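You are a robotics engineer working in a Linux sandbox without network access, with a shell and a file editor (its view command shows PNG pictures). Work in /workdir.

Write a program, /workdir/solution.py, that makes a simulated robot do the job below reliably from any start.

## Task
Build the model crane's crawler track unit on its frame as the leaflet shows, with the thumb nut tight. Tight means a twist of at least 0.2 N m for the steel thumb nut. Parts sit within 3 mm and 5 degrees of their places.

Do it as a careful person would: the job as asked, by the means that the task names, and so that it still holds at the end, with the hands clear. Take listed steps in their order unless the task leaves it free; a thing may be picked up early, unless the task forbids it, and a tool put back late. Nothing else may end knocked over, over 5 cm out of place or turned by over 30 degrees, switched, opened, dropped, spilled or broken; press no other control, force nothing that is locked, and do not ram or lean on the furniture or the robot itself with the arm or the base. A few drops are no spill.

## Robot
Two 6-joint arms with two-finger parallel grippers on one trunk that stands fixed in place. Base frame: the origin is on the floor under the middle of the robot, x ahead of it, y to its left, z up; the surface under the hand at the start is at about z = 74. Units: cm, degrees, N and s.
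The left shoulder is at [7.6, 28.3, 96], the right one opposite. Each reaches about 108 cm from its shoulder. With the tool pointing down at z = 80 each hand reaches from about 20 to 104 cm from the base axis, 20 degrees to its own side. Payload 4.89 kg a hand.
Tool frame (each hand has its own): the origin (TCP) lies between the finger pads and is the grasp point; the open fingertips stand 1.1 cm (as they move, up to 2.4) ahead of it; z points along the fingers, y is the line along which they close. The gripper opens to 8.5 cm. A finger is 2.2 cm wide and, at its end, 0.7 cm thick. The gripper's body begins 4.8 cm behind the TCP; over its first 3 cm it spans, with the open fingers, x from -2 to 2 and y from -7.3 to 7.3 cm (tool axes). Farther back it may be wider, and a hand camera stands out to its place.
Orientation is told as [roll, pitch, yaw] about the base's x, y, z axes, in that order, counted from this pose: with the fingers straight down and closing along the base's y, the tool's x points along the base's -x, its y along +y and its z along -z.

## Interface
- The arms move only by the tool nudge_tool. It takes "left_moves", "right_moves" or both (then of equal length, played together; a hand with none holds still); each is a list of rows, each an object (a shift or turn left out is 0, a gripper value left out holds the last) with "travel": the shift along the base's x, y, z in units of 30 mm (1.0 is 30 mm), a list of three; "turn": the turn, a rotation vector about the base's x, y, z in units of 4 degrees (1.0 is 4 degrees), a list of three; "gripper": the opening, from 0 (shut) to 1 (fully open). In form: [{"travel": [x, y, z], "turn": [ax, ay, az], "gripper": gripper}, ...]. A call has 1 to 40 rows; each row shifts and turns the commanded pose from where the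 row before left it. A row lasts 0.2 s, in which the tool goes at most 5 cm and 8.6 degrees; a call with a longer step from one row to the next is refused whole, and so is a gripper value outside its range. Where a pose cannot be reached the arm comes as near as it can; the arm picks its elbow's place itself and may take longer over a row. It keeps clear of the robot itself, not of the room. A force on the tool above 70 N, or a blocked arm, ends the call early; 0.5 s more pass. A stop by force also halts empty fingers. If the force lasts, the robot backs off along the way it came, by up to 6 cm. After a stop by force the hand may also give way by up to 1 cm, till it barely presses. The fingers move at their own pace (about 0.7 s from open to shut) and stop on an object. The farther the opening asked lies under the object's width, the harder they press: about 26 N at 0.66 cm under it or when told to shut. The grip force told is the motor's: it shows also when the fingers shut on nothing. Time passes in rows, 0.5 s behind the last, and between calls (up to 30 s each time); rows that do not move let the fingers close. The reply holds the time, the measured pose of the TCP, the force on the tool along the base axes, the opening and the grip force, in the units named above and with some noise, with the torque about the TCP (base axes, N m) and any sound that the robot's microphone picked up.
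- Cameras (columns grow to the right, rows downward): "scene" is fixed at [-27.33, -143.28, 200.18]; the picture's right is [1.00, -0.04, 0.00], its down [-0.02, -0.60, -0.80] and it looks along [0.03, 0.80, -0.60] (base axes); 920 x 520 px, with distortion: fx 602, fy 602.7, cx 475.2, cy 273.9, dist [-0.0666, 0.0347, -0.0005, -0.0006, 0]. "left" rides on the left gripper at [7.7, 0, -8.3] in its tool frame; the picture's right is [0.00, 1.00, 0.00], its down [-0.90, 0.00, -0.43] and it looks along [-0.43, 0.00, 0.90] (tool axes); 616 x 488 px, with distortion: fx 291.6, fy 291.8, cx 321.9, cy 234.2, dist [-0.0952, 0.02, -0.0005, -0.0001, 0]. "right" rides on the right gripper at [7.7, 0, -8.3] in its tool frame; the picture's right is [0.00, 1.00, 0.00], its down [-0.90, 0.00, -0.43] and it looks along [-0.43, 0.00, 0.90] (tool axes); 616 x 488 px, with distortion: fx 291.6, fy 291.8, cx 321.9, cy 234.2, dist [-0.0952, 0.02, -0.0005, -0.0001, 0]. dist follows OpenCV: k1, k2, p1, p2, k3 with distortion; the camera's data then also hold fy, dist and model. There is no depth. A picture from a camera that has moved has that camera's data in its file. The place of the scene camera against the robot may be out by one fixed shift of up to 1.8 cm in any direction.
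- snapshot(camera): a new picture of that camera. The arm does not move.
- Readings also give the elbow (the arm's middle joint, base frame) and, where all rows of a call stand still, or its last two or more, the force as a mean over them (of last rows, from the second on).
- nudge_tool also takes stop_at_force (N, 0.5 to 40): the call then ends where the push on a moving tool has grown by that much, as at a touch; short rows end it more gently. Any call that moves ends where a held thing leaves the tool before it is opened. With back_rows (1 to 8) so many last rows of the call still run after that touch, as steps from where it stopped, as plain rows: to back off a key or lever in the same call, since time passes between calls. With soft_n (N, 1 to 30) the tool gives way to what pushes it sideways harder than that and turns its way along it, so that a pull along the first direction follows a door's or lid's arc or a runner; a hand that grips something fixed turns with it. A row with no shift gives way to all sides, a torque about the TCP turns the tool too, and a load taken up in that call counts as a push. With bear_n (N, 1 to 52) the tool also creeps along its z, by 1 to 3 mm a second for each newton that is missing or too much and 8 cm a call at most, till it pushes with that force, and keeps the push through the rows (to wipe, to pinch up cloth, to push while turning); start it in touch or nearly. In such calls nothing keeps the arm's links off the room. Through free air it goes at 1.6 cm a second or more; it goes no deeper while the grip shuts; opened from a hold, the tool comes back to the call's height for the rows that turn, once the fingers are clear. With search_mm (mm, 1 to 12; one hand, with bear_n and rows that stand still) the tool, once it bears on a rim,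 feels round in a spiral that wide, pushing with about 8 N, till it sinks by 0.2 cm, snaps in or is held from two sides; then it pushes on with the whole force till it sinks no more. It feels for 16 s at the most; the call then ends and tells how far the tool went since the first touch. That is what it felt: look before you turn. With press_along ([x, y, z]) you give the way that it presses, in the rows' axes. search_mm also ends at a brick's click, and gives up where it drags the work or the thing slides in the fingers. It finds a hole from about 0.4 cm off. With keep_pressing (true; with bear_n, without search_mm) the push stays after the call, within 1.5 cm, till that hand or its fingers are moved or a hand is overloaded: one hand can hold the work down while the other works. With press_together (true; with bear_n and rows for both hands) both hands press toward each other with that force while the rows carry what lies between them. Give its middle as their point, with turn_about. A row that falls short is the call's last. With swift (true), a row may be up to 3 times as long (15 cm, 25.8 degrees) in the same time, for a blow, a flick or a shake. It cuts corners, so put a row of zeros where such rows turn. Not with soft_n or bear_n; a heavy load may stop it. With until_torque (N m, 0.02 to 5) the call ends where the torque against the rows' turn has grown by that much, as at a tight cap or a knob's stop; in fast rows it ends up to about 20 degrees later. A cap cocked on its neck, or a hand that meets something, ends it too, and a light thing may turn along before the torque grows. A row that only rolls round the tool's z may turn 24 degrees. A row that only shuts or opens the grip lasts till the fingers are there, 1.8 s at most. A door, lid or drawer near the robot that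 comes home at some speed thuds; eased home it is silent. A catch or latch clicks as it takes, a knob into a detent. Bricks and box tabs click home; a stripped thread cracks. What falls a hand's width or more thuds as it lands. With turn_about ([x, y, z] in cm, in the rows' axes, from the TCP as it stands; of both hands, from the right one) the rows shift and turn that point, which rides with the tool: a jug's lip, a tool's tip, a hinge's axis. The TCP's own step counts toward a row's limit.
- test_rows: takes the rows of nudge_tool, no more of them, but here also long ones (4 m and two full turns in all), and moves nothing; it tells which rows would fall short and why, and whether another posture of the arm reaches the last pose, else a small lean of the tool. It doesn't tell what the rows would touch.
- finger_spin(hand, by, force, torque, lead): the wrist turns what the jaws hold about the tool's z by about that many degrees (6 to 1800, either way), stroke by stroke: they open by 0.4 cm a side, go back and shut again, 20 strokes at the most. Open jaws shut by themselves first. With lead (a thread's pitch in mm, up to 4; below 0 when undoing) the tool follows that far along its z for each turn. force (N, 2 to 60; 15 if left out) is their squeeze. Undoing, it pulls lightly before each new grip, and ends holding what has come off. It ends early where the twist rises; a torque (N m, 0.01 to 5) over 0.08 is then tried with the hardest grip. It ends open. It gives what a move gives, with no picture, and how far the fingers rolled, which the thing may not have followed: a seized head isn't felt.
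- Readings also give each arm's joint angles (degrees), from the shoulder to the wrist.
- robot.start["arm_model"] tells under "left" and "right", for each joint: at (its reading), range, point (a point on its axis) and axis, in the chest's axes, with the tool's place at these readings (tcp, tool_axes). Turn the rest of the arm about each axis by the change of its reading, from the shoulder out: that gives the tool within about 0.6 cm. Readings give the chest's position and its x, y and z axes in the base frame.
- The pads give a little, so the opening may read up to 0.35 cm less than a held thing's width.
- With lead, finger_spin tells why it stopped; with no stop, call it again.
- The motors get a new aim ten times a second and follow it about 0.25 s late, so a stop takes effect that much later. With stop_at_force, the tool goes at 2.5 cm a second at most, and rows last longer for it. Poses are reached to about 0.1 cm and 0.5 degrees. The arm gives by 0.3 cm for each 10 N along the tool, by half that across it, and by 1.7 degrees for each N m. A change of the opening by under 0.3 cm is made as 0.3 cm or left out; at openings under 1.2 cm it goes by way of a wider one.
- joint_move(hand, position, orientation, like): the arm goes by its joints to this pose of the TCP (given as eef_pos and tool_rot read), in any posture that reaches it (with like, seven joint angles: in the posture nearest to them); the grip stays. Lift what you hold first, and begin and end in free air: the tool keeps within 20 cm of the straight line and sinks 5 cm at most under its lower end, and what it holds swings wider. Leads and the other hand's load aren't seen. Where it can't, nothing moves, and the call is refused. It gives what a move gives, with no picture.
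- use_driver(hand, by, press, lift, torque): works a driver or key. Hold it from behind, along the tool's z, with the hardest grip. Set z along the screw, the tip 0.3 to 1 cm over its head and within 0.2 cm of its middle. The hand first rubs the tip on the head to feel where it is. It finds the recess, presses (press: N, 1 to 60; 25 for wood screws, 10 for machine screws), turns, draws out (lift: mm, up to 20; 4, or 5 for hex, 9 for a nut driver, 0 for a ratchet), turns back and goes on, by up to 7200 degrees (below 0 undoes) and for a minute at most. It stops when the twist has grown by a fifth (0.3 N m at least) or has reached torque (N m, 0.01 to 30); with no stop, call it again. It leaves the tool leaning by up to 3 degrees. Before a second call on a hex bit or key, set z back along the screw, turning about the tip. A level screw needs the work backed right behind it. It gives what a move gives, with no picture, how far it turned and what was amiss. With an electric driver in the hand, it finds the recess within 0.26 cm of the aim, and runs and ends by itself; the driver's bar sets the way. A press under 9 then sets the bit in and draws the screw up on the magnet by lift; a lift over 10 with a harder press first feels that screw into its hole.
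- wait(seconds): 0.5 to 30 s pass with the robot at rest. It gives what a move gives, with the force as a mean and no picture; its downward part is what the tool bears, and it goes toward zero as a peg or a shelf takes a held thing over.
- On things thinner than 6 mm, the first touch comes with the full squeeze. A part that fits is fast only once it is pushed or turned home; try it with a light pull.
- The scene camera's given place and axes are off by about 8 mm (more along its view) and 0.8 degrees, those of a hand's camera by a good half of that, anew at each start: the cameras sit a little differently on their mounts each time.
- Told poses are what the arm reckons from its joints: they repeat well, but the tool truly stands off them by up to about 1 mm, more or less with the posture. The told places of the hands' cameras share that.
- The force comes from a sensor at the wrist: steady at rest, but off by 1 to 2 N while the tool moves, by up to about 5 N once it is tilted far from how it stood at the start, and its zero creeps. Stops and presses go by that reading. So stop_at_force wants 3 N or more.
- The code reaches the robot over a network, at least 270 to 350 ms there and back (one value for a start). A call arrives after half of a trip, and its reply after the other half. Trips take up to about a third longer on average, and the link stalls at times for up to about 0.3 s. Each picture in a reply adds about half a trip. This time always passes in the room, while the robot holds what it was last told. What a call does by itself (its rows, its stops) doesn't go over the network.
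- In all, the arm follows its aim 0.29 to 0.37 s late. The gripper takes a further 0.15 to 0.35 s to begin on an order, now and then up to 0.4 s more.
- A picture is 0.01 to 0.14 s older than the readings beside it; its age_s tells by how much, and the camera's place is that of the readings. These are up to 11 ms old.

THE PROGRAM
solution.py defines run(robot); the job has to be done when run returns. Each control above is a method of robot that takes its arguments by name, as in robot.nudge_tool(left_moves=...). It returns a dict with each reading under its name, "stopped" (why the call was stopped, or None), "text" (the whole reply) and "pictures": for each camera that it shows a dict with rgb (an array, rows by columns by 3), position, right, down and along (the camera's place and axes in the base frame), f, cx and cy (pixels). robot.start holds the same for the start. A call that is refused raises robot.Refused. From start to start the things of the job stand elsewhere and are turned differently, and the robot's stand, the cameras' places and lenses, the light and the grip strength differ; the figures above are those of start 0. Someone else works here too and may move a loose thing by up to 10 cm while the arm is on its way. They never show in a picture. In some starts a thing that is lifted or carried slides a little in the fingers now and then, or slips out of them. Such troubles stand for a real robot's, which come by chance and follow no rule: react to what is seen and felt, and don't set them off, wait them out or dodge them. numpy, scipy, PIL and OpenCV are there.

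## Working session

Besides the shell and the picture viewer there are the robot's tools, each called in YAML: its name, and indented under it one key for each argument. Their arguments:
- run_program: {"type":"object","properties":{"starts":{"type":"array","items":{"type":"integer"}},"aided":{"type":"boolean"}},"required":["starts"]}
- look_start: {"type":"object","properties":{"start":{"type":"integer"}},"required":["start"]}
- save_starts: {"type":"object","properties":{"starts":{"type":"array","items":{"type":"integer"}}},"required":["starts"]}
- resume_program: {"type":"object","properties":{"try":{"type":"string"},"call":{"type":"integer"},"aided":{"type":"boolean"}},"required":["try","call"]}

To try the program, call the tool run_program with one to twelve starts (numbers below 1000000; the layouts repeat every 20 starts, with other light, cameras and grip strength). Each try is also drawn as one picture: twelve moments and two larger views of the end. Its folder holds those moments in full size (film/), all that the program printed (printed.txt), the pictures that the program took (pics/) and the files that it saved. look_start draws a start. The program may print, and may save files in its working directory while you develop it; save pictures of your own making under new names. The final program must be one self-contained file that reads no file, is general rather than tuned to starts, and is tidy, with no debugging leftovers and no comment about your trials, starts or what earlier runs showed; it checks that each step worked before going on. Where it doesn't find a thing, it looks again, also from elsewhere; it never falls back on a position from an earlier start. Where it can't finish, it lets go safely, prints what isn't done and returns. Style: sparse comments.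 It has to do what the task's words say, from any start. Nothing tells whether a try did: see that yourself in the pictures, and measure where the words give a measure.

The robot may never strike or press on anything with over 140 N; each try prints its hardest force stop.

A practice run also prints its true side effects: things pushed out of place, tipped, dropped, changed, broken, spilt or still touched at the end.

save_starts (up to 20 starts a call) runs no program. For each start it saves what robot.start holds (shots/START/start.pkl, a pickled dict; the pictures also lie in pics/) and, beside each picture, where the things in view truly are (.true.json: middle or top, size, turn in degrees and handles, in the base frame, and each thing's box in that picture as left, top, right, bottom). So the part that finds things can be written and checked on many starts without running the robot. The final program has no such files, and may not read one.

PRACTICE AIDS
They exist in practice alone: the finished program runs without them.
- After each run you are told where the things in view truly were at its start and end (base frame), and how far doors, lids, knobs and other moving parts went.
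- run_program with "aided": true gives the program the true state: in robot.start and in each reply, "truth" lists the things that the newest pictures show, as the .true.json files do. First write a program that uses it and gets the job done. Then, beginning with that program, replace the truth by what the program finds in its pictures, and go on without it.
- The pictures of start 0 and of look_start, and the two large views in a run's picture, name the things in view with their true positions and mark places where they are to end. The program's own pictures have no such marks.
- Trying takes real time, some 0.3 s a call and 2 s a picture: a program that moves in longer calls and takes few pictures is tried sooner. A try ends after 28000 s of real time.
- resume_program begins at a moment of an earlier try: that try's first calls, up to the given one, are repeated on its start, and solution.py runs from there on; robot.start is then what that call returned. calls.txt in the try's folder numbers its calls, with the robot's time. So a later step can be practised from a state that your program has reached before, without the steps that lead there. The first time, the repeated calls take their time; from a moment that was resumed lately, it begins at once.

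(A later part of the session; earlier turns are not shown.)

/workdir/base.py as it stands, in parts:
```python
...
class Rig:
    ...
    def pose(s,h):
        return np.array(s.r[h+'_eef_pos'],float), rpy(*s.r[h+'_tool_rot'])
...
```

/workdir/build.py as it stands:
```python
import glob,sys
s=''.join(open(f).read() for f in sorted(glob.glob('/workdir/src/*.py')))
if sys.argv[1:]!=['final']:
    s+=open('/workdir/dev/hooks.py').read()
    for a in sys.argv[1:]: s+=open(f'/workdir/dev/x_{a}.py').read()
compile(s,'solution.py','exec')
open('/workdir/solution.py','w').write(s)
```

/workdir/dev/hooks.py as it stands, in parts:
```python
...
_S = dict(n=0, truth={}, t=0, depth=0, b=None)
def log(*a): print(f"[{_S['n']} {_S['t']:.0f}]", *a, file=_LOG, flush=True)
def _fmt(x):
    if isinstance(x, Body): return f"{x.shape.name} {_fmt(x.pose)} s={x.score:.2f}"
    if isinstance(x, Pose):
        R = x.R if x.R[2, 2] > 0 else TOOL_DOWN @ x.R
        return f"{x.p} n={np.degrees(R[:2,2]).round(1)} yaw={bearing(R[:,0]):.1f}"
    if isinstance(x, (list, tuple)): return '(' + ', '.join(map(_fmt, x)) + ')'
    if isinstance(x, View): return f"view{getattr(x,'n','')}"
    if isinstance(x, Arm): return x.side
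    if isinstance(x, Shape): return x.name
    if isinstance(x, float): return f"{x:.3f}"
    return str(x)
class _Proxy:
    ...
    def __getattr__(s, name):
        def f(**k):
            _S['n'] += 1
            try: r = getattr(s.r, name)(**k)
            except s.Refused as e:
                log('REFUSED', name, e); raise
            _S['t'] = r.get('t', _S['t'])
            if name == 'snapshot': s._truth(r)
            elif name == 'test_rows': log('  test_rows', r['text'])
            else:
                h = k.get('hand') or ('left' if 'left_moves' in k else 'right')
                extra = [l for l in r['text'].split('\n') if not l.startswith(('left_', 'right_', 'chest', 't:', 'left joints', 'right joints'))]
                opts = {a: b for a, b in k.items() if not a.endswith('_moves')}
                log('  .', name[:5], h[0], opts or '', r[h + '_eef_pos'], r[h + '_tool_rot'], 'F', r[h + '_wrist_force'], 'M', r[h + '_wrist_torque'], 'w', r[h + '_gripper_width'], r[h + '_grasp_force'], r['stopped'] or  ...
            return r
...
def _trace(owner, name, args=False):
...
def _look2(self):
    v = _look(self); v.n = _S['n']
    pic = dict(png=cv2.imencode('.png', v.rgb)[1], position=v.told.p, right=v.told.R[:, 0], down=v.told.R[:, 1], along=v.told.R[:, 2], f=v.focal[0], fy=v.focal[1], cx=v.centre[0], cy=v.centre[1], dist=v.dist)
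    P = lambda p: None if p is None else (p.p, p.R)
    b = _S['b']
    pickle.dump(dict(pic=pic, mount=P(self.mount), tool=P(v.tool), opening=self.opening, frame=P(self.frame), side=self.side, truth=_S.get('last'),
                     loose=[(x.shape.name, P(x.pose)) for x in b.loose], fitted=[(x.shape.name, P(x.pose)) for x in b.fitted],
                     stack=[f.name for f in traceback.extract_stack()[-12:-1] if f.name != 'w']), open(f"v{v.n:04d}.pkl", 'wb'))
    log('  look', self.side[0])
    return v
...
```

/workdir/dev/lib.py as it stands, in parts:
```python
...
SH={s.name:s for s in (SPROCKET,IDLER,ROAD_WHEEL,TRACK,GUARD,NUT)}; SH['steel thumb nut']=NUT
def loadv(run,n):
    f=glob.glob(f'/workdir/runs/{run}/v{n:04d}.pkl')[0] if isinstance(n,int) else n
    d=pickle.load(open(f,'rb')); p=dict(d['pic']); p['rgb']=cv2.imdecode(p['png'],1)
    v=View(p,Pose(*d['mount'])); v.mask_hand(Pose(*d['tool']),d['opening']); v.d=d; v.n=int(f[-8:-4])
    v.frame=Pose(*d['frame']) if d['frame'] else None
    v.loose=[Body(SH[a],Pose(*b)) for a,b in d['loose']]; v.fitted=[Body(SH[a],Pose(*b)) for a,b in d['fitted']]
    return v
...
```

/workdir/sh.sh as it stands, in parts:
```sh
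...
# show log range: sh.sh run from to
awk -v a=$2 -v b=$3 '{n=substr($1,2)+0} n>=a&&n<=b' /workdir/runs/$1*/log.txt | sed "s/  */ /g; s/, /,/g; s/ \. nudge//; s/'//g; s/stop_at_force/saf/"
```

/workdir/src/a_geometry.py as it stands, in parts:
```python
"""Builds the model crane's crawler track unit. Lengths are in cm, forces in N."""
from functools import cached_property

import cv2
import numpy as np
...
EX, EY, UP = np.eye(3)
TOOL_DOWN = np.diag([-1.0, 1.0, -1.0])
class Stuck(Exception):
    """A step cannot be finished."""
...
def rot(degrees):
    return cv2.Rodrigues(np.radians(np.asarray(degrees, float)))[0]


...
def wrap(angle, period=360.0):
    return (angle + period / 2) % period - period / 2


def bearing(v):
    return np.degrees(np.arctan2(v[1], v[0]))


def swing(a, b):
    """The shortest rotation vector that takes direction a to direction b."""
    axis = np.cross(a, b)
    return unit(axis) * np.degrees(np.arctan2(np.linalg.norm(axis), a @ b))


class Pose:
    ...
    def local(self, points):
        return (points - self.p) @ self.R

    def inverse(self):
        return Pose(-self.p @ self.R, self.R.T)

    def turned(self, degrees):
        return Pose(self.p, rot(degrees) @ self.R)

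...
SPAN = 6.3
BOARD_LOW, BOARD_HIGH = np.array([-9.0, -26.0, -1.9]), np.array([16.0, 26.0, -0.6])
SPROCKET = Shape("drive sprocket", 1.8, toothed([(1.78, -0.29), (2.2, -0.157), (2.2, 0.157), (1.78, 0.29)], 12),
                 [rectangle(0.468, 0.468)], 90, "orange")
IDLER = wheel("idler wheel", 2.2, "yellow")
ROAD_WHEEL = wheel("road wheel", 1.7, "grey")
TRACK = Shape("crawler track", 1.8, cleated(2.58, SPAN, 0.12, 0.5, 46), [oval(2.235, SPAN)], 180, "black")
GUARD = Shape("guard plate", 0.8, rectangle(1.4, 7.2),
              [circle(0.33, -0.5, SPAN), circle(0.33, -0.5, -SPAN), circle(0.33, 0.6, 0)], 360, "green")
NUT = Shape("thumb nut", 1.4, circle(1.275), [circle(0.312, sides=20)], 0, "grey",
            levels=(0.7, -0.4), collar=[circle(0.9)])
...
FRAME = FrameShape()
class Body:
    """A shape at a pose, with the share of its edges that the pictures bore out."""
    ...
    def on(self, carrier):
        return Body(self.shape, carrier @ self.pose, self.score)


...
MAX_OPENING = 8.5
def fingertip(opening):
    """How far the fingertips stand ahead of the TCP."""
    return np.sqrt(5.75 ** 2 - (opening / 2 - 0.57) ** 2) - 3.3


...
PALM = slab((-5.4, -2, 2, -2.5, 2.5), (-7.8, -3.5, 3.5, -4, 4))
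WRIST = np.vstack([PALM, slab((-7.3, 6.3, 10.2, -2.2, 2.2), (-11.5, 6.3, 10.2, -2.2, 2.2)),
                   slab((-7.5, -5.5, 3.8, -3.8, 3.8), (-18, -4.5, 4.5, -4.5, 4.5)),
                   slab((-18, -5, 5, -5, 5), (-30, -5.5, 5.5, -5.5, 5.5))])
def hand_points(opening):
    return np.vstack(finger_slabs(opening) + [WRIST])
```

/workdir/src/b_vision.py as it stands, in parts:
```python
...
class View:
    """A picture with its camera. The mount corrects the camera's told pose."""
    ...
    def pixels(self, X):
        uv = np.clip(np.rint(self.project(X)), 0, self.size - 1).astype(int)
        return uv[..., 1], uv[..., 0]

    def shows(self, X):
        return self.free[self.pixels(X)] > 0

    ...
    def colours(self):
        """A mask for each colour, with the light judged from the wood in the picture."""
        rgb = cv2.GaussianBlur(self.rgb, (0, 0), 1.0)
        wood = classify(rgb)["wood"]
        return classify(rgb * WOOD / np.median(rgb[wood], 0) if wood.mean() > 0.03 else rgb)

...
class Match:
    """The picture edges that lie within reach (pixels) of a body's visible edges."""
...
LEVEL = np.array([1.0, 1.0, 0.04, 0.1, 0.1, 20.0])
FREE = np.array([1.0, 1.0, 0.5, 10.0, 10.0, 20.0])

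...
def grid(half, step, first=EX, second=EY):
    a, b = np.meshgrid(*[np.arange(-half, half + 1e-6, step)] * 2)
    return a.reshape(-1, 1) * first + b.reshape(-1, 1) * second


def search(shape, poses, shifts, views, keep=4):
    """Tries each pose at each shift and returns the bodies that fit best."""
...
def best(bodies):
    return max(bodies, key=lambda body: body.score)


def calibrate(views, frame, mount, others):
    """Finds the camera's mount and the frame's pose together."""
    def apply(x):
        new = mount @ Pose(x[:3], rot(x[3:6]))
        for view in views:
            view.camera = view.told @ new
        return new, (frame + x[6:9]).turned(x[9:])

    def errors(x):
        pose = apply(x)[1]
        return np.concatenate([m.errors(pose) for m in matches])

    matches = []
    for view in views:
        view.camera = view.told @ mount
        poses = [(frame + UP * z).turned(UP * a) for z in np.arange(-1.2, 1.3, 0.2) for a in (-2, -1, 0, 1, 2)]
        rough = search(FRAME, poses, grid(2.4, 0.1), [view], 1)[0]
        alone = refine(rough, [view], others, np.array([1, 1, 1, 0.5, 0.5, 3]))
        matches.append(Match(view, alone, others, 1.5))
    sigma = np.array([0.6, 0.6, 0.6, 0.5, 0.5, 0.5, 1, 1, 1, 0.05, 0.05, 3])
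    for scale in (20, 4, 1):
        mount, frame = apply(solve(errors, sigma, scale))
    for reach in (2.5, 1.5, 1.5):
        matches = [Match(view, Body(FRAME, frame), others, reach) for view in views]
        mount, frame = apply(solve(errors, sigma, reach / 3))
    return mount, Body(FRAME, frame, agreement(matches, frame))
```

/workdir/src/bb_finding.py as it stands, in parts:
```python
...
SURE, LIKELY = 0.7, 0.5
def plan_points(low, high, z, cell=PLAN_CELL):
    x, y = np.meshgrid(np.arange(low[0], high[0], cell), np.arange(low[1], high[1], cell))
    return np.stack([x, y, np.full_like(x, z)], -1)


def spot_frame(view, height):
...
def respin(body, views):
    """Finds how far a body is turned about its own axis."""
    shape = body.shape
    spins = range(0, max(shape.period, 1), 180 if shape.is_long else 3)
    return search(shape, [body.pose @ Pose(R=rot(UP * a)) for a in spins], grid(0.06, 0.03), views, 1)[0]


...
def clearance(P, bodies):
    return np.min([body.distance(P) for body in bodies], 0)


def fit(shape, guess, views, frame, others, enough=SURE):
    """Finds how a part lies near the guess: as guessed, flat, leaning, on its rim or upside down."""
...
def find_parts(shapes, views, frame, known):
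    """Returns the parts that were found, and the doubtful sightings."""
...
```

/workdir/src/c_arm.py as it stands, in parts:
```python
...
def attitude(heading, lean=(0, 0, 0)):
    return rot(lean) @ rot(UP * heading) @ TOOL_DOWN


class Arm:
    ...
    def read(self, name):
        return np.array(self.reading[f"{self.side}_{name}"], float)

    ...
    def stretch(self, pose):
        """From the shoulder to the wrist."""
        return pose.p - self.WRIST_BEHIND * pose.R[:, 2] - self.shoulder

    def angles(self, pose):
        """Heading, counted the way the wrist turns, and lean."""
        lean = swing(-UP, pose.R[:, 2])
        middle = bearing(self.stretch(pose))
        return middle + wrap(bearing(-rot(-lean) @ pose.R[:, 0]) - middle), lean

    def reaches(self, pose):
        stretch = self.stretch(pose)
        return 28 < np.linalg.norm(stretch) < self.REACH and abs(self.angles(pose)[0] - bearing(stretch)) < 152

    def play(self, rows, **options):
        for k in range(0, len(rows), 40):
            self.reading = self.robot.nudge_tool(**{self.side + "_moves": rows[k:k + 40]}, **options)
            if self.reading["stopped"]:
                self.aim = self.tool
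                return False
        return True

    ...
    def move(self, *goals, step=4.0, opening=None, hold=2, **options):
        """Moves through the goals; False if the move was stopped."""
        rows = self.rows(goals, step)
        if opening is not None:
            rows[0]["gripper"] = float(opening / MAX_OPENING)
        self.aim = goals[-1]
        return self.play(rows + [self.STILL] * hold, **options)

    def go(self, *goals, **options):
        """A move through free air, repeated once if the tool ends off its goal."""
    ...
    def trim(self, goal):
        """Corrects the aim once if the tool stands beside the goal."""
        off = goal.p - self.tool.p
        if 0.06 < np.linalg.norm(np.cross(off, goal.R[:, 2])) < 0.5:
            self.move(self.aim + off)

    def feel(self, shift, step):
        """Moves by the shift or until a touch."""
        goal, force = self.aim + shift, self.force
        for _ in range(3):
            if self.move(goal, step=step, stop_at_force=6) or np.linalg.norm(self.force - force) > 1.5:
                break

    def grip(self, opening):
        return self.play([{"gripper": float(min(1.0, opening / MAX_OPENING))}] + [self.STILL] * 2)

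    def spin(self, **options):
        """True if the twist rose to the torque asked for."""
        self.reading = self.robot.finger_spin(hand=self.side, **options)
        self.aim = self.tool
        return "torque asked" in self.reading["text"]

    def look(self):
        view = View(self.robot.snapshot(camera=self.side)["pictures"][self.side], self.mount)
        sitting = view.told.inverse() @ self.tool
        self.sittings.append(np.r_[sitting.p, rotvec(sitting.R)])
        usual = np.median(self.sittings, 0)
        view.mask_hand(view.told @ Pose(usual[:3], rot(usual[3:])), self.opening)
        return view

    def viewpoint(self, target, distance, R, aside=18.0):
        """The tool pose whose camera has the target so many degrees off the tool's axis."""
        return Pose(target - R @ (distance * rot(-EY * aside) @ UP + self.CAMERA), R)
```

```bash
cd /workdir && cat > src/d_job.py <<'EOF'

# ---------------------------------------------------------------- the job

class Step:
    """A part's place in the frame, and the height of the top that it first meets on its way down."""

    def __init__(self, shape, middle, entry, above=0.22):
        self.shape, self.middle, self.above = shape, np.array(middle), above
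        self.rise = entry - (middle[2] - shape.height / 2)

    def is_met(self, pose):
        off = pose.p - self.middle
        turn = 0 if self.shape.is_round else wrap(bearing(pose.R[:, 0]), self.shape.period)
        return np.linalg.norm(off[:2]) < 0.25 and -0.3 < off[2] < self.above and pose.tilt < 4 and abs(turn) < 5


NUT_STEP = Step(NUT, (1.1, 0, 3.35), 3.8, above=0.9)
GUARD_STEP = Step(GUARD, (0.5, 0, 2.25), 3.8)
STEPS = [Step(SPROCKET, (0, SPAN, 0.9), 2.5), Step(IDLER, (0, -SPAN, 0.9), 2.5),
         Step(ROAD_WHEEL, (-0.5, 2.1, 0.9), 1.7), Step(ROAD_WHEEL, (-0.5, -2.1, 0.9), 1.7),
         Step(TRACK, (0, 0, 0.9), 1.8), GUARD_STEP, NUT_STEP]
PITCH_MM = 1.0
TORQUE = 0.35


def grip_pose(shape, turn, slant=0.0, slide=0.0):
    """The tool's pose in a part's axes, with the lowest corner of the pads just above the underside."""
    R, side = rot(EY * slant) @ TOOL_DOWN, np.copysign(1.1, slant)
    corner = np.array([side * (1 - abs(slant) / 45), 0, min(0.25, shape.height / 5) - shape.height / 2])
    tool = Pose(corner + side * R[:, 0] - fingertip(shape.width) * R[:, 2], R)
    return Pose(EY * slide, rot(UP * turn)) @ tool


class Builder:
    def __init__(self, robot):
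        self.robot = robot
        self.arms = [Arm(robot, side) for side in ("left", "right")]
        self.arm = None
        self.loose = []
        self.fitted = {}
        self.held = None
        self.failed = []
        self.tight = False

    @property
    def frame(self):
        return self.arm.frame

    def unit(self):
        return [Body(FRAME, self.frame)] + [body.on(self.frame) for body in self.fitted.values()]

    def bodies(self, but=None):
        return self.unit() + [body for body in self.loose if body is not but]

    def use(self, arm):
        """Parks every other arm."""
        for other in self.arms:
            if other is not arm and np.linalg.norm(other.aim.p - other.rest.p) > 2:
                other.go(other.aim + UP * max(0.0, other.rest.p[2] - 10 - other.aim.p[2]), other.rest)
        self.arm = arm

    def nearest_arm(self, *points):
        return min(self.arms, key=lambda arm: max(np.linalg.norm((p - arm.shoulder)[:2]) for p in points))

    # ------------------------------------------------------------ room to move

    def room(self, P, but=None):
        return clearance(P[P[:, 2] < max(self.frame.p[2] + 6.5, P[:, 2].min() + 0.1)], self.bodies(but)).min()

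    def overhang(self, P):
        """How far the points reach out behind and beside the board, where tall things stand."""
        x, y, z = self.frame.local(P).T
        z = z - BOARD_LOW[2]
        behind = x - BOARD_HIGH[0] - 0.45 * z - 0.5
        beside = np.minimum(np.abs(y) - BOARD_HIGH[1] - 0.5 * z - 3.5, 15 - z)
        return max(0.0, behind.max(), 0.5 * beside.max())

    def awkwardness(self, tool, hand, but=None):
        P = tool(hand)
        if not self.arm.reaches(tool) or self.room(P, but) < 0.04:
            return np.inf
        tips = P[hand[:, 2] > 0.5] + UP * 0.7
        squeeze = max(0, 0.8 - self.room(tips, but)) + max(0, 1.5 - self.room(tool(WRIST), but))
        turn = abs(self.arm.angles(tool)[0] - bearing(self.arm.stretch(tool)))
        failures = sum(np.linalg.norm(tool(PALM) - old(PALM), axis=1).max() < 2.5 for old in self.failed)
        return 100 * squeeze + 40 * self.overhang(P) + 0.05 * turn + 0.5 * max(0, turn - 125) + 30 * failures

    def choose(self, options, but=None):
        """The handiest of the options (cost, tool pose, opening), or None."""
        hands = {opening: hand_points(opening) for opening in {option[2] for option in options}}
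        least, choice = np.inf, None
        for cost, tool, opening in sorted(options, key=lambda option: option[0]):
            if cost >= least:
                break
            cost += self.awkwardness(tool, hands[opening], but)
            if cost < least:
                least, choice = cost, (tool, opening)
        return choice

    def travel(self, goal, opening=None):
        """Takes the empty hand over everything to the goal."""
        arm, hand = self.arm, hand_points(MAX_OPENING)
        route = [pose + UP * max(0.0, self.frame.p[2] + 6 - pose(hand)[:, 2].min()) for pose in (arm.aim, goal)]
        return arm.go(*route, goal, opening=opening)

    # ------------------------------------------------------------ looking

    def find_frame(self, height=76.0):
        P = plan_points((30, -50), (100, 50), height, 0.5)
        views = [View(self.robot.start["pictures"][arm.side]) for arm in self.arms]
        wood = P[np.any([view.colours["wood"][view.pixels(P)] & view.shows(P) for view in views], 0)]
        targets = [np.array([x, y, height]) for x in (58, 72) for y in (0, 25, -25)]
        if len(wood) > 200:
            targets.insert(0, np.array([np.percentile(wood[:, 0], 30), np.median(wood[:, 1]), height]))
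        for target in targets:
            self.use(self.nearest_arm(target))
            self.arm.go(self.arm.viewpoint(target, 30, TOOL_DOWN, 8))
            frame = spot_frame(self.arm.look(), height)
            if frame:
                return frame.pose
        raise Stuck("the frame was not found")

    def calibrate(self, arm, frame):
        """Measures the frame, and how the arm's camera sits, from all round."""
        self.use(arm)
        ahead = bearing(frame.p - arm.shoulder)
        across = ahead + wrap(bearing(frame.R[:, 0]) - ahead, 180)
        out = rot(UP * ahead) @ -EY
        round_trip = [(across, 0 * out, 20, 4), (across, 26 * out, 19, 8), (ahead + 45, 24 * rot(UP * 55) @ out, 19, 12),
                      (ahead + 110, 0 * out, 17, 15), (ahead - 110, 0 * out, 17, 15),
                      (ahead - 45, 24 * rot(UP * -55) @ out, 19, 12), (across, 0 * out, 16.5, 22)]
        for farther in (0, 1.5, 3):
            views = []
            for heading, lean, distance, aside in round_trip:
                arm.go(arm.viewpoint(frame.p, distance + farther, attitude(heading, lean), aside), hold=3)
                views.append(arm.look())
            mount, body = max((calibrate(views, frame.turned(UP * a)) for a in (0, 180)), key=lambda fit: fit[1].score)
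            if body.score > 0.6:
                arm.mount, arm.frame = mount, body.pose
                return
        raise Stuck("the frame could not be measured")

    def survey(self, spread=1.0):
        """Looks over the board and round it for the loose parts; returns the doubtful sightings."""
        rows = spread * np.array([-22.0, -9.0, 4.0])
        spots = [self.frame([x, 18 * spread * k, 26.5]) for k in (-1, 0, 1) for x in (rows if k else rows[::-1])]
        views = []
        for spot in spots if self.nearest_arm(spots[0]) is self.arm else spots[::-1]:
            self.use(self.nearest_arm(spot))
            self.travel(self.arm.viewpoint(spot, 0, attitude(bearing(self.frame.R[:, 0]))), MAX_OPENING)
            views.append(self.arm.look())
        shapes = [step.shape for step in STEPS if step not in self.fitted]
        self.loose, doubtful = find_parts(shapes, views, self.frame, self.unit())
        return doubtful

    def close_views(self, target, shape):
        """Yields views of the target, each from another side."""
        arm, hand = self.arm, hand_points(MAX_OPENING)
        for turn, pitch in ((0, 0), (0, -25), (50, -20), (-50, -20), (110, -15), (-110, -15)):
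            R = attitude(bearing(self.frame.R[:, 0]) + turn) @ rot(EY * pitch)
            for distance in np.arange(19 if shape.is_long else 15.5, 28, 2):
                goal = arm.viewpoint(target, distance, R, 10 if shape.is_long else 18)
                if arm.reaches(goal) and self.room(goal(hand)) > 1.5 and self.overhang(goal(hand)) == 0:
                    self.travel(goal, MAX_OPENING)
                    yield arm.look()
                    break

    def locate(self, guess):
        """Measures a part from close by; None if it is not there."""
        more, views = self.close_views(guess.pose.p, guess.shape), []
        body = Body(guess.shape, guess.pose, 0.0)
        for _ in range(2):
            views += islice(more, 2)
            if views:
                body = fit(guess.shape, guess.pose, views, self.frame, self.bodies(guess))
            if body.score > SURE:
                break
        self.loose = [other for other in self.loose if other is not guess]
        return body if body.score > LIKELY else None

    def seek(self, step):
        place = self.frame(step.middle)
        for spread in (None, 1.0, 0.7, 1.4):
            doubtful = self.survey(spread) if spread else []
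            for guess in self.loose + doubtful:
                if guess.shape is step.shape:
                    self.use(self.nearest_arm(guess.pose.p, place))
                    body = self.locate(guess)
                    if body:
                        return body
        raise Stuck(f"the {step.shape.name} was not found")

    def inspect(self, latest):
        """Looks at the unit; a part that is not in its place counts as loose again."""
        views = list(islice(self.close_views(self.frame(UP * 1.5), TRACK), 2))
        for step in [latest] if GUARD_STEP in self.fitted else list(self.fitted):
            body = self.fitted.pop(step).on(self.frame)
            seen = refine(respin(body, views) if step.shape.is_round else body, views, self.bodies(), SNUG)
            if step.is_met(self.frame.inverse() @ seen.pose) and seen.score > (LIKELY if step is latest else 0.3):
                self.fitted[step] = seen.on(self.frame.inverse())
            else:
                self.loose.insert(0, body)

    # ------------------------------------------------------------ picking

    def plan_pick(self, body):
        shape, options = body.shape, []
        turns = (90, 270) if shape.is_long else range(15, 360, 30) if shape is SPROCKET else range(0, 360, 10)
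        slides = (0, 1.5, -1.5, 3, -3) if shape.is_long else (0,)
        slants = (0,) if body.pose.tilt < 10 else (0, 15, -15, 25, -25, 35, -35, 45, -45, 55, -55)
        for flip, turn, slide, slant in product((0, 180), turns, slides, slants):
            tool = body.pose @ Pose(R=rot(EX * flip)) @ grip_pose(shape, turn, slant, slide)
            if tool.R[2, 2] < 0 and tool.tilt < 50:
                cost = tool.tilt ** 2 / 40 + 15 * abs(slide) + (30 + slant ** 2 / 80 if slant else 0)
                cost += 1000 * (flip and shape.has_top)
                options += [(cost, tool, shape.width + 1.2), (cost + 40, tool, shape.width + 0.6)]
        return self.choose(options, body)

    def pick(self, body):
        arm, shape, plan = self.arm, body.shape, self.plan_pick(body)
        if not plan:
            return False
        tool, opening = plan
        ahead = tool.R[:, 2]
        self.failed.append(tool)
        if not self.travel(tool + -3.0 * ahead, opening):
            return False
        seen = refine(body, [arm.look()], self.bodies(body), np.array([0.2, 0.2, 0.01, 0.1, 0.1, 2]))
        if seen.score < 0.3:
            return False
        if seen.score > LIKELY:
            tool, body.pose = tool + (seen.pose.p - body.pose.p), seen.pose
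        arm.feel(tool.p - arm.aim.p, 0.4)
        if arm.reading["stopped"]:
            arm.move(arm.aim + -0.15 * ahead)
        if (tool.p - arm.tool.p) @ ahead < shape.height / 3:
            arm.trim(tool)
            self.held = body.on(arm.tool.inverse())
            self.held.pose.p[1] = 0
            arm.grip(0)
            if self.holding():
                self.failed.pop()
                self.loose.remove(body)
                arm.move(arm.aim + (0.4 * UP - 0.4 * ahead), step=0.4)
                return self.holding()
            self.loose.pop(0)
        arm.grip(opening)
        arm.move(arm.aim + -3.5 * ahead, step=1.0)
        return False

    def holding(self):
        """Checks the grip. A part that has left it is looked for below the hand."""
        if self.held and not -0.7 < self.arm.opening - self.held.shape.width < 0.4:
            lost, self.held = self.held.on(self.arm.tool), None
            lost.pose.p[2] = min(lost.pose.p[2], self.frame.p[2] + 1)
            self.loose.insert(0, lost)
        return self.held is not None

    def measure_held(self):
        """Measures how the part sits in the hand; True if it sits square enough to be fitted."""
        view, shape = self.arm.look(), self.held.shape
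        tool, sigma = view.tool, np.array([0.3, 0.03, 0.05, 0.3, 3, 3])
        if self.held.pose.R[2, 2] > 0 and not shape.has_top:
            self.held.pose = self.held.pose @ Pose(R=rot(EX * 180))
        start = self.held.on(tool)
        seen = refine(start, [view], (), sigma, tool.R)
        if seen.score < 0.85:
            poses = [(start.pose + tool.R[:, 2] * z).turned(tool.R[:, 1] * a)
                     for z in np.arange(-0.4, 1.3, 0.2) for a in np.arange(-24, 25, 2 if shape.is_long else 4)]
            slid = search(shape, poses, np.arange(-1.2, 1.2, 0.04)[:, None] * tool.R[:, 0], [view], 3)
            slid = best([refine(body, [view], (), sigma * (1, 1, 4, 1, 1, 1), tool.R) for body in slid])
            seen = slid if slid.score > seen.score + 0.04 else seen
        if seen.score > 0.4:
            self.held = seen.on(tool.inverse())
        return seen.score > 0.4 and self.held.pose.tilt < 8

    # ------------------------------------------------------------ placing

    def carry(self, goal):
        """Takes the held part to the goal, just clear of what lies on the way."""
        arm = self.arm
        points = np.vstack([self.held.pose(self.held.shape.hull), hand_points(arm.opening)])
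        route = [pose + UP * max(0.0, self.frame.p[2] + 4.6 - pose(points)[:, 2].min()) for pose in (arm.aim, goal)]
        arrived = arm.go(*route, step=2.0)
        if self.holding() and not arrived:
            self.failed.append(goal)
        return self.holding() and arrived

    def release(self):
        """Lets go and backs away; returns the part where it was left."""
        arm, body, self.held = self.arm, self.held.on(self.arm.tool), None
        arm.grip(body.shape.width + 0.7)
        arm.move(arm.aim + (UP - 2.5 * arm.aim.R[:, 2]), step=0.7)
        return body

    def plan_lay_down(self):
        shape, now = self.held.shape, self.held.on(self.arm.tool).pose
        level = rot(swing(now.R[:, 2], -np.sign(self.held.pose.R[2, 2]) * UP)) @ now.R
        patch = grid(shape.radius + 2.5, 0.5)
        spots = plan_points(BOARD_LOW + 4, BOARD_HIGH - 3.9, BOARD_HIGH[2] + shape.height / 2, 2.0).reshape(-1, 3)
        spots = sorted(self.frame(spots), key=lambda spot: np.linalg.norm(spot - now.p))
        for margin, spot in product((2.5, 1.0), spots):
            footprint = patch[shape.distance(patch) < margin]
            places = [(a, Pose(spot, rot(UP * a) @ level)) for a in range(-180, 180, 15)]
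            options = [(abs(a) / 10, place @ self.held.pose.inverse() + UP * 0.5, shape.width + 0.7)
                       for a, place in places if self.room(place(footprint) + UP * (0.4 - shape.height / 2)) > 0.3]
            plan = self.choose(options)
            if plan and self.awkwardness(plan[0], hand_points(plan[1])) < 25:
                return plan[0] + UP * -0.5
        raise Stuck(f"there is no room to lay the {shape.name} down")

    def lay_down(self):
        """Lays the held part flat on a free spot of the board."""
        for _ in range(4):
            goal = self.plan_lay_down()
            if self.carry(goal):
                self.arm.feel(goal.p - self.arm.aim.p - 0.3 * UP, 0.25)
                if self.holding() and self.arm.tool.p[2] < goal.p[2] + 1.0:
                    self.loose.insert(0, self.release())
            if not self.holding():
                return
            self.failed.append(goal)
        raise Stuck(f"the {self.held.shape.name} could not be laid down")

    def plan_seat(self, step):
        """The part's pose in the frame that leaves the hand most room."""
        shape, grip = step.shape, self.held.pose.inverse()
        way_up = np.eye(3) if self.held.pose.R[2, 2] < 0 else rot(EX * 180)
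        seats = [Pose(step.middle, rot(UP * a) @ way_up) for a in range(0, 360, 5 if shape.is_round else shape.period)]
        plan = self.choose([(0, self.frame @ seat @ grip, shape.width + 0.7) for seat in seats])
        return plan and self.frame.inverse() @ plan[0] @ self.held.pose

    def insert(self, step):
        """Lowers the held part into its place; True once it is there."""
        arm = self.arm
        seat = self.measure_held() and self.plan_seat(step)
        if not seat or not self.carry(self.frame @ seat @ self.held.pose.inverse()):
            return False
        for width in (2, 3, 4):
            if not (self.holding() and self.measure_held()):
                return False
            home = self.frame @ seat @ self.held.pose.inverse()
            hover = home + UP * (step.rise + 0.3)
            arm.move(hover + UP * max(0.0, arm.aim.p[2] - hover.p[2]), hover, step=0.4)
            arm.trim(hover)
            if self.holding():
                arm.feel(UP * -(step.rise + 0.4), 0.1)
            if self.holding() and arm.tool.p[2] - home.p[2] > max(0.3, step.above):
                arm.wriggle(width)
            if self.holding() and arm.tool.p[2] - home.p[2] < max(0.4, step.above):
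                return True
            if self.holding():
                arm.move(hover + UP * 0.3, step=0.3)
        return False

    def attempt(self, step):
        body = self.seek(step)
        if step.is_met(self.frame.inverse() @ body.pose):
            self.fitted[step] = body.on(self.frame.inverse())
            return
        self.loose.insert(0, body)
        if self.pick(body) and self.insert(step):
            self.fitted[step] = self.release().on(self.frame.inverse())
            self.inspect(step)
        elif self.holding():
            self.lay_down()

    # ------------------------------------------------------------ tightening

    def nut_height(self):
        """Measures how far the nut stands above its seat; None if it is not seen on the stud."""
        view, nut = self.arm.look(), self.fitted.pop(NUT_STEP)
        upright = Pose(NUT_STEP.middle, np.eye(3) if nut.pose.R[2, 2] > 0 else rot(EX * 180))
        rough = search(NUT, [self.frame @ (upright + UP * z) for z in np.arange(-0.2, 1.2, 0.05)], grid(0.04, 0.04), [view], 1)
        seen = refine(rough[0], [view], self.bodies(), np.array([0.03, 0.03, 0.3, 0.3, 0.3, 1]))
        self.fitted[NUT_STEP] = seen.on(self.frame.inverse()) if seen.score > 0.4 else nut
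        return self.frame.local(seen.pose.p)[2] - NUT_STEP.middle[2] if seen.score > 0.4 else None

    def tighten(self):
        """Runs the nut down until it has stopped on its seat twice at the full torque."""
        arm, stops = self.arm, 0
        heading = bearing(self.frame.R.T @ (self.frame.p - arm.shoulder))
        for _ in range(14):
            nut = Pose([*NUT_STEP.middle[:2], max(self.fitted[NUT_STEP].pose.p[2], NUT_STEP.middle[2] + 0.15)])
            goal = self.frame @ nut @ grip_pose(NUT, heading + 60) + UP * 0.1
            if np.linalg.norm(goal.p - arm.aim.p) > 1:
                self.travel(goal + UP * 2.5, NUT.width + 1.3)
                arm.feel(UP * -2.5, 0.4)
            else:
                arm.move(goal)
            if np.linalg.norm(goal.p - arm.tool.p) > 0.4:
                break
            arm.trim(goal)
            stopped = arm.spin(by=520, lead=PITCH_MM, torque=TORQUE)
            height = self.nut_height()
            if height is None:
                break
            stops = stops + 1 if stopped else 0
            if stops == 2 and height < 0.25:
                self.tight = True
                break
            if stops == 2:
                arm.spin(by=-200, lead=-PITCH_MM, force=30)
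                stops = 0
        arm.grip(NUT.width + 1.3)
        arm.move(arm.aim + UP * 3.5, step=0.7)
        self.inspect(NUT_STEP)

    # ------------------------------------------------------------ the whole

    def build(self):
        frame = self.find_frame()
        for arm in sorted(self.arms, key=lambda arm: arm is not self.arm):
            self.calibrate(arm, frame)
            frame = arm.frame
        self.survey()
        tries = dict.fromkeys([*STEPS, None], 0)
        while self.undone():
            step = next((step for step in STEPS if step not in self.fitted), None)
            tries[step] += 1
            self.tight = False
            if step and tries[step] <= 12:
                self.attempt(step)
            elif not step and tries[step] <= 4:
                self.tighten()
            else:
                raise Stuck("repeated attempts failed")

    def undone(self):
        parts = [f"fit the {step.shape.name}" for step in STEPS if step not in self.fitted]
        return parts + ([] if self.tight else ["tighten the thumb nut"])

    def finish(self):
        """Sets down whatever is still held and takes both hands clear."""
        if self.held:
            self.arm.feel(UP * -8, 0.25)
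            self.release()
        self.use(None)


def run(robot):
    builder = Builder(robot)
    for stage in (builder.build, builder.finish):
        try:
            stage()
        except (Stuck, robot.Refused) as trouble:
            print(f"Stopped: {trouble}.")
    if builder.undone():
        print("Not done: " + ", ".join(builder.undone()) + ".")
    else:
        print("The track unit is built and the thumb nut is tight.")
EOF
python3 - <<'EOF'
s=open('src/a_geometry.py').read()
s=s.replace("from functools import cached_property\n","from functools import cached_property\nfrom itertools import islice, product\n")
open('src/a_geometry.py','w').write(s)
s=open('src/b_vision.py').read()
s=s.replace("def calibrate(views, frame, mount, others):","def calibrate(views, frame):")
s=s.replace("    matches = []\n    for view in views:\n        view.camera = view.told @ mount\n","    mount, matches = Pose(), []\n    for view in views:\n        view.camera = view.told\n")
s=s.replace("refine(rough, [view], others, np.array([1, 1, 1, 0.5","refine(rough, [view], (), np.array([1, 1, 1, 0.5").replace("Match(view, alone, others, 1.5)","Match(view, alone, (), 1.5)").replace("Body(FRAME, frame), others, reach)","Body(FRAME, frame), (), reach)")
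s=s.replace("FREE = np.array(","SNUG = np.array([0.1, 0.1, 0.3, 1.0, 1.0, 5.0])\nFREE = np.array(")
open('src/b_vision.py','w').write(s)
s=open('src/c_arm.py').read()
s=s.replace('''    def grip(self''','''    def wriggle(self, width_mm):
        """Presses lightly and feels round until the held part sinks."""
        self.play([self.STILL] * 10, bear_n=8, search_mm=width_mm)
        self.aim = self.tool

    def grip(self''')
s=s.replace('''        if 0.06 < np.linalg.norm(np.cross(off, goal.R[:, 2])) < 0.5:
''','''        off -= goal.R[:, 2] * (off @ goal.R[:, 2])
        if 0.06 < np.linalg.norm(off) < 0.5:
''')
open('src/c_arm.py','w').write(s)
s=open('dev/hooks.py').read()
s=s.replace("for x in b.fitted],","for x in b.fitted.values()], held=b.held and (b.held.shape.name, P(b.held.pose)),")
s=s.replace("    if isinstance(x, Shape): return x.name\n","    if isinstance(x, Shape): return x.name\n    if isinstance(x, Step): return f'step{STEPS.index(x)}'\n")
s=s.replace("r['stopped'] or '', extra or '')","extra or '')")
open('dev/hooks.py','w').write(s)
open('dev/x_trace.py','w').write('''for _n in ('spot_frame', 'calibrate', 'find_parts'): _trace(None, _n)
_refine = refine
def refine(*a, **k):
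    r = _refine(*a, **k); who = traceback.extract_stack()[-2].name
    if who in ('inspect', 'pick', 'measure_held', 'nut_height'):
        log('   refine', who, _fmt(r.on(_S['b'].frame.inverse())))
    return r
_mh = Builder.measure_held
def _mh2(self):
    a = _fmt(self.held); r = _mh(self); log('HELD', a, '=>', _fmt(self.held), r); return r
Builder.measure_held = _mh2
for _n in ('plan_pick', 'pick', 'plan_seat', 'locate', 'insert', 'attempt', 'lay_down', 'plan_lay_down', 'carry', 'nut_height', 'tighten', 'inspect'): _trace(Builder, _n, _n in ('locate', 'attempt', 'insert'))
''')
s=open('dev/lib.py').read()
s=s.replace("v.fitted=[Body(SH[a],Pose(*b)) for","v.held=d.get('held') and Body(SH[d['held'][0]],Pose(*d['held'][1])); v.fitted=[Body(SH[a],(v.frame if 'held' in d else Pose())@Pose(*b)) for")
open('dev/lib.py','w').write(s)
EOF
python3 build.py trace
```

```text
(no output)
```

run_program:
  starts: [2,9]

```text
start 2: the program ran to its end; ended at 503 s after 206 calls; force stops 0; side effects: none; picture: runs/008_start2/film.png
truly, at the start (base frame, cm): drive sprocket middle [52.2, 36.0, 76.2], turned 68.0 degrees; idler wheel middle [74.5, -1.4, 75.8], turned 103.0 degrees; road wheel middle [46.6, 18.3, 75.6], turned 91.0 degrees; road wheel middle [47.3, 7.5, 75.6], turned -15.0 degrees; crawler track middle [68.0, 11.5, 76.2], turned -90.0 degrees; guard plate middle [62.0, -5.3, 76.4], turned 0.0 degrees; steel thumb nut middle [55.0, -11.7, 76.0], turned -90.0 degrees; teal club t-shirt middle [70.1, 53.1, 77.8], its own corners (two of the hem, then the upper outer ends) [[61.9, 54.4, 74.2], [71.1, 55.8, 74.1], [72.0, 43.1, 74.1], [64.5, 60.7, 74.1]], the middle of its top edge [79.1, 47.2, 74.1], 16% lying open; teal club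 t-shirt middle [70.4, -35.7, 77.5], its own corners (two of the hem, then the upper outer ends) [[73.0, -40.0, 74.1], [69.3, -36.0, 74.1], [72.9, -24.7, 74.1], [73.8, -32.7, 74.1]], the middle of its top edge [72.3, -33.3, 80.6], 16% lying open; track frame middle [57.5, 11.5, 77.5], turned -90.0 degrees; track kit board middle [61.0, 11.5, 75.0], turned -90.0 degrees
truly, at the end (base frame, cm): drive sprocket middle [57.6, 17.9, 76.8], turned 0.0 degrees; idler wheel middle [57.5, 5.2, 76.8], turned 92.0 degrees; road wheel middle [46.6, 18.3, 75.6], turned 91.0 degrees; road wheel middle [57.1, 13.7, 76.8], turned -85.0 degrees; crawler track middle [68.0, 11.5, 76.2], turned -90.0 degrees; guard plate middle [62.0, -5.3, 76.4], turned 0.0 degrees; steel thumb nut middle [55.0, -11.7, 76.0], turned -90.0 degrees; folded club t-shirt middle [39.0, -56.3, 77.1], turned -89.0 degrees; folded club t-shirt middle [39.8, -55.8, 75.0], turned -91.0 degrees; teal club t-shirt middle [70.1, 53.1, 77.8], its own corners (two of the hem, then the upper outer ends) [[61.9, 54.4, 74.2], [71.1, 55.8, 74.1], [72.0, 43.1, 74.1], [64.5, 60.7, 74.1]], the middle of its top edge [79.1, 47.2, 74.1], 16% lying open; teal club t-shirt middle [70.4, -35.7, 77.5], its own corners (two of the hem, then the upper outer ends) [[73.0, -40.0, 74.1], [69.3, -36.0, 74.1], [72.9, -24.7, 74.1], [73.8, -32.7, 74.1]], the middle of its top edge [72.3, -33.3, 80.6], 16% lying open
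Stopped: repeated attempts failed.
Not done: fit the road wheel, fit the crawler track, fit the guard plate, fit the thumb nut, tighten the thumb nut.

start 9: the program ran to its end; ended at 975 s after 368 calls; force stops 0; side effects: none; picture: runs/008_start9/film.png
truly, at the start (base frame, cm): drive sprocket middle [61.0, 20.2, 76.2], turned -95.0 degrees; idler wheel middle [69.8, -1.0, 76.2], turned 32.0 degrees; road wheel middle [55.8, 3.9, 76.2], turned -147.0 degrees; road wheel middle [61.6, 31.5, 76.2], turned 13.0 degrees; crawler track middle [74.0, 21.0, 76.2], turned -89.0 degrees; guard plate middle [67.0, -10.3, 76.4], turned 0.0 degrees; steel thumb nut middle [52.1, -3.4, 75.3], turned 90.0 degrees; track frame middle [62.5, 6.5, 77.5], turned -90.0 degrees; track kit board middle [66.0, 6.5, 75.0], turned -90.0 degrees; teal club t-shirt middle [75.1, 48.1, 77.8], its own corners (two of the hem, then the upper outer ends) [[66.9, 49.4, 74.2], [76.1, 50.8, 74.1], [77.0, 38.1, 74.1], [69.5, 55.7, 74.1]], the middle of its top edge [84.1, 42.2, 74.1], 16% lying open; teal club t-shirt middle [75.4, -40.7, 77.5], its own corners (two of the hem, then the upper outer ends) [[78.0, -45.0, 74.1], [74.3, -41.0, 74.1], [77.9, -29.7, 74.1], [78.8, -37.7, 74.1]], the middle of its top edge [77.3, -38.3, 80.6], 16% lying open; track leaflet middle [92.1, -1.7, 87.3], turned -90.0 degrees
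truly, at the end (base frame, cm): drive sprocket middle [62.4, 12.7, 76.8], turned -90.0 degrees; idler wheel middle [62.4, 0.2, 76.8], turned 50.0 degrees; road wheel middle [61.9, 8.5, 76.8], turned 170.0 degrees; road wheel middle [61.9, 4.3, 76.8], turned -100.0 degrees; crawler track middle [62.4, 6.4, 76.8], turned -90.0 degrees; guard plate middle [63.0, 6.4, 78.2], turned -90.0 degrees; steel thumb nut middle [52.1, -3.4, 75.3], turned 90.0 degrees; folded club t-shirt middle [44.0, -61.3, 77.1], turned -89.0 degrees; folded club t-shirt middle [44.8, -60.8, 75.0], turned -91.0 degrees; teal club t-shirt middle [75.1, 48.1, 77.8], its own corners (two of the hem, then the upper outer ends) [[66.9, 49.4, 74.2], [76.1, 50.8, 74.1], [77.0, 38.1, 74.1], [69.5, 55.7, 74.1]], the middle of its top edge [84.1, 42.2, 74.1], 16% lying open; teal club t-shirt middle [75.4, -40.7, 77.5], its own corners (two of the hem, then the upper outer ends) [[78.0, -45.0, 74.1], [74.3, -41.0, 74.1], [77.9, -29.7, 74.1], [78.8, -37.7, 74.1]], the middle of its top edge [77.3, -38.3, 80.6], 16% lying open
Stopped: repeated attempts failed.
Not done: fit the thumb nut, tighten the thumb nut.
```

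```bash
cd /workdir && cat > hl.sh <<'EOF'
#!/bin/bash
# high-level log: hl.sh run [from to]
awk -v a=${2:-0} -v b=${3:-99999} '{n=substr($1,2)+0} n>=a&&n<=b' /workdir/runs/$1/log.txt | grep -v "  look\|\. nudge.*[0-9] $" | sed "s/  */ /g; s/, /,/g; s/ \. nudge//; s/'//g; s/stop_at_force/saf/; s/the commanded pose.*//; s/\(\.[0-9][0-9]\)[0-9]/\1/g; s/drive //g; s/ wheel//g; s/crawler //g; s/thumb //g" | cut -c1-260
EOF
chmod +x hl.sh; ./hl.sh 008_start2 | head -75
```

```text
[3 6] spot_frame -> track frame [58.05 11.61 75.85 ] n=[-0. -0.1] yaw=-0.2 s=0.95 
[17 37] calibrate -> ([ 0.11 -0.41 -0.27] n=[-0.3 0. ] yaw=-0.2,track frame [57.55 11.56 75.99] n=[0. 0.1] yaw=-0.2 s=0.85) 
[17 37] calibrate -> ([ 0.12 -0.41 -0.27] n=[-0.4 0. ] yaw=-0.1,track frame [57.55 11.56 75.99] n=[0. 0.1] yaw=179.8 s=0.63) 
[32 78] calibrate -> ([ 0.51 0.55 -1.19] n=[-0. 0.] yaw=0.3,track frame [57.59 11.42 75.96] n=[-0. 0.] yaw=-0.2 s=0.89) 
[32 78] calibrate -> ([ 0.52 0.53 -1.20] n=[-0. 0.1] yaw=0.3,track frame [57.59 11.41 75.96] n=[-0.1 -0. ] yaw=179.8 s=0.66) 
[51 118] find_parts -> ((track [68.09 11.5 76.27] n=[-1.5 0.5] yaw=-0.3 s=0.66,guard plate [62.09 -5.37 76.35] n=[-0.1 0.1] yaw=89.8 s=0.85,sprocket [52.32 36.03 76.26] n=[-0. 0.] yaw=68.3 s=0.79,idler [74.65 -1.48 75.76] n=[28.1 0.4] yaw=-17.7 s=0.79,road [47
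[55 154] locate (sprocket [52.32 36.03 76.26] n=[-0. 0.] yaw=68.3 s=0.79) -> sprocket [52.25 36.05 76.28] n=[-0. 0.1] yaw=68.3 s=0.92 
[55 154] plan_pick -> ([52.25 36.05 77.85 ] n=[-0. -0.1] yaw=6.7,5.60) 
[57 158] refine pick sprocket [-5.33 24.46 0.31] n=[-0.1 -0. ] yaw=68.4 s=0.85
[61 167] pick -> True 
[62 167] refine measure_held sprocket [-5.41 24.51 1.13] n=[0.2 0. ] yaw=68.7 s=0.85
[62 167] refine measure_held sprocket [-5.41 24.51 1.13] n=[0.2 0. ] yaw=68.7 s=0.85
[62 167] refine measure_held sprocket [-5.41 24.51 1.13] n=[0.2 0. ] yaw=68.7 s=0.85
[62 167] refine measure_held sprocket [-5.41 24.51 1.13] n=[0.2 0. ] yaw=68.7 s=0.85
[62 167] HELD sprocket [0.05 0. 1.69] n=[-0.1 0. ] yaw=75.0 s=0.92 => sprocket [0.12 0.03 1.65 ] n=[0.2 0.1] yaw=75.3 s=0.85 True
[62 167] plan_seat -> [-0. 6.3 0.9] n=[-0. 0.] yaw=-0.0 
[63 172] carry -> True 
[64 172] refine measure_held sprocket [-0.05 6.39 5.63 ] n=[0.2 0.4] yaw=0.1 s=0.82
[64 172] refine measure_held sprocket [-0.05 6.38 5.62] n=[0.2 0.4] yaw=0.1 s=0.82
[64 172] refine measure_held sprocket [-0.05 6.38 5.62] n=[0.3 0.4] yaw=0.1 s=0.82
[64 172] refine measure_held sprocket [-0.05 6.38 5.62] n=[0.2 0.4] yaw=0.1 s=0.82
[64 172] HELD sprocket [0.12 0.03 1.65 ] n=[0.2 0.1] yaw=75.3 s=0.85 => sprocket [0.1 0.02 1.68 ] n=[0.1 0.5] yaw=75.3 s=0.82 True
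[67 181] l {saf: 6} [57.57,17.74,80.35] [0.5,-0.2,-75.5] F [0.7,-0.4,0.8] M [-0.07,0.21,0.01] w 4.33 37.6 ["stopped in row 16 (left hand): the force on the tool changed by as much as was asked; 
[68 183] l {saf: 6} [57.56,17.72,80.34] [0.5,-0.1,-75.5] F [0.7,-0.2,1.1] M [-0.04,0.19,0.0] w 4.33 38.1 ["stopped in row 5 (left hand): the force on the tool changed by as much as was asked; 
[69 187] l {bear_n: 8,search_mm: 2} [57.58,17.74,78.59] [0.0,0.0,-75.5] F [-0.4,-0.3,0.9] M [0.07,-0.04,0.01] w 4.33 37.8 [the left tool went since the first touch: [0.01,0.02,-1.72],stopped in row 10 (left hand): it sank and bears again,or is held from two si
[69 187] insert (step0) -> True 
[75 198] refine inspect sprocket [0.08 6.38 0.81] n=[-0.5 -0.4] yaw=0.1 s=0.90
[75 198] inspect -> None 
[75 198] attempt (step0) -> None 
[80 210] locate (idler [74.65 -1.48 75.76] n=[28.1 0.4] yaw=-17.7 s=0.79) -> idler [74.65 -1.44 75.78 ] n=[28.2 0. ] yaw=-17.5 s=0.94 
[80 210] plan_pick -> ([75.00 -1.49 77.64] n=[-5.4 2.7] yaw=-3.8,5.60) 
[82 215] refine pick idler [ 17.09 -12.80 -0.21] n=[28. 0.] yaw=-17.3 s=0.97
[86 224] pick -> True 
[87 224] refine measure_held idler [ 17.02 -12.84 0.53] n=[28.1 0. ] yaw=-17.2 s=0.95
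[87 224] HELD idler [0.63 0. 1.81] n=[32.9 0. ] yaw=-23.9 s=0.94 => idler [ 0.65 -0.05 1.79] n=[32.9 0.1] yaw=-23.8 s=0.95 False
[87 224] insert (step1) -> False 
[87 224] plan_lay_down -> [68.13 25.40 78.10] n=[-32.8 2.8] yaw=-4.5 
[88 232] carry -> True 
[91 243] lay_down -> None 
[91 243] attempt (step1) -> None cpu5
[96 256] locate (idler [68.83 25.41 76.31] n=[-0.4 -0.2] yaw=-15.6 s=0.95) -> idler [68.82 25.53 76.28] n=[0. 0.1] yaw=44.6 s=0.93 
[96 256] plan_pick -> ([68.82 25.54 77.85] n=[ 0. -0.1] yaw=15.4,5.60) 
[98 260] refine pick idler [11.24 13.99 0.32 ] n=[0. 0.] yaw=44.7 s=0.91
[102 269] pick -> True 
[103 269] refine measure_held idler [11.24 14.04 1.11] n=[-0.1 0.1] yaw=44.7 s=0.99
[103 269] HELD idler [0.06 0. 1.54] n=[0. 0.] yaw=60.1 s=0.93 => idler [0.09 0.04 1.52] n=[-0.1 0. ] yaw=60.0 s=0.99 True
[103 269] plan_seat -> [-0. -6.3 0.9] n=[ 0. -0.] yaw=25.0 
[104 274] carry -> True 
[105 274] refine measure_held idler [-0.14 -6.33 5.49] n=[ 0.3 -0. ] yaw=25.1 s=0.96
[105 274] HELD idler [0.09 0.04 1.52] n=[-0.1 0. ] yaw=60.0 s=0.99 => idler [0.12 0.03 1.50] n=[0.2 0.1] yaw=60.1 s=0.96 True
[108 286] insert (step1) -> True 
[114 297] refine inspect sprocket [0.08 6.39 0.85] n=[-0.5 -0.4] yaw=0.1 s=0.94
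[114 297] refine inspect idler [ 0.01 -6.31 0.83] n=[ 0. -0.2] yaw=32.2 s=0.96
[114 297] inspect -> None 
[114 297] attempt (step1) -> None 
[118 304] locate (road [47.44 7.46 75.53] n=[-32.8 -0.7] yaw=52.8 s=0.74) -> road [47.42 7.54 75.66] n=[-33.8 -0.8] yaw=53.3 s=0.84 
[118 304] plan_pick -> ([46.43 7.51 77.02] n=[-33.8 0.8] yaw=3.8,4.60) 
[120 308] refine pick road [-10.01 -4.07 -0.37 ] n=[-33.7 -0.5] yaw=52.7 s=0.73
[124 317] pick -> True 
[125 317] refine measure_held road [-10.39 -4.04 0.36 ] n=[-33.1 -0.5] yaw=52.8 s=0.96
[125 317] HELD road [-0.00 0. 1.66] n=[-0.1 0.5] yaw=49.6 s=0.84 => road [0.1 0.04 1.47] n=[0.8 0.5] yaw=49.9 s=0.96 True
[125 317] plan_seat -> [-0.5 2.1 0.9] n=[-0. 0.] yaw=-25.0 
[126 322] carry -> True 
[127 322] refine measure_held road [-0.57 2.06 5.31] n=[ 0.1 -0.2] yaw=-24.9 s=0.95
[127 322] HELD road [0.1 0.04 1.47] n=[0.8 0.5] yaw=49.9 s=0.96 => road [0.07 0.03 1.50] n=[0.8 0.5] yaw=49.8 s=0.95 True
[130 332] l {saf: 6} [57.06,13.57,78.4] [0.4,-0.7,-74.9] F [0.1,-0.5,0.5] M [0.06,0.0,0.01] w 3.35 38.2 ["stopped in row 22 (left hand): the force on the tool changed by as much as was asked; 
[131 334] insert (step2) -> True 
[137 346] refine inspect sprocket [0.11 6.40 0.85] n=[-0.7 -0.4] yaw=-0.2 s=0.92
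[137 346] refine inspect idler [ 0.03 -6.29 0.82] n=[-0. -0.5] yaw=32.2 s=0.97
[137 346] refine inspect road [-0.39 2.18 0.81] n=[-0.1 0.2] yaw=-25.1 s=0.87
[137 346] inspect -> None 
[137 346] attempt (step2) -> None 
[156 381] find_parts -> ((track [68.08 11.50 76.26] n=[-1.6 0.5] yaw=-0.3 s=0.67,guard plate [62.08 -5.37 76.34 ] n=[-0.2 0.1] yaw=89.9 s=0.83,nut [46.40 18.31 75.78] n=[-56.9 -2. ] yaw=-54.3 s=0.55),(road [46.56 18.31 75.83] n=[57.3 -0.6] yaw=-81.9 s=0.43,roa
[161 422] locate (road [46.56 18.31 75.83] n=[57.3 -0.6] yaw=-81.9 s=0.43) -> road [46.75 18.39 75.61] n=[57.3 1.2] yaw=90.3 s=0.75 
[161 422] plan_pick -> None 
```

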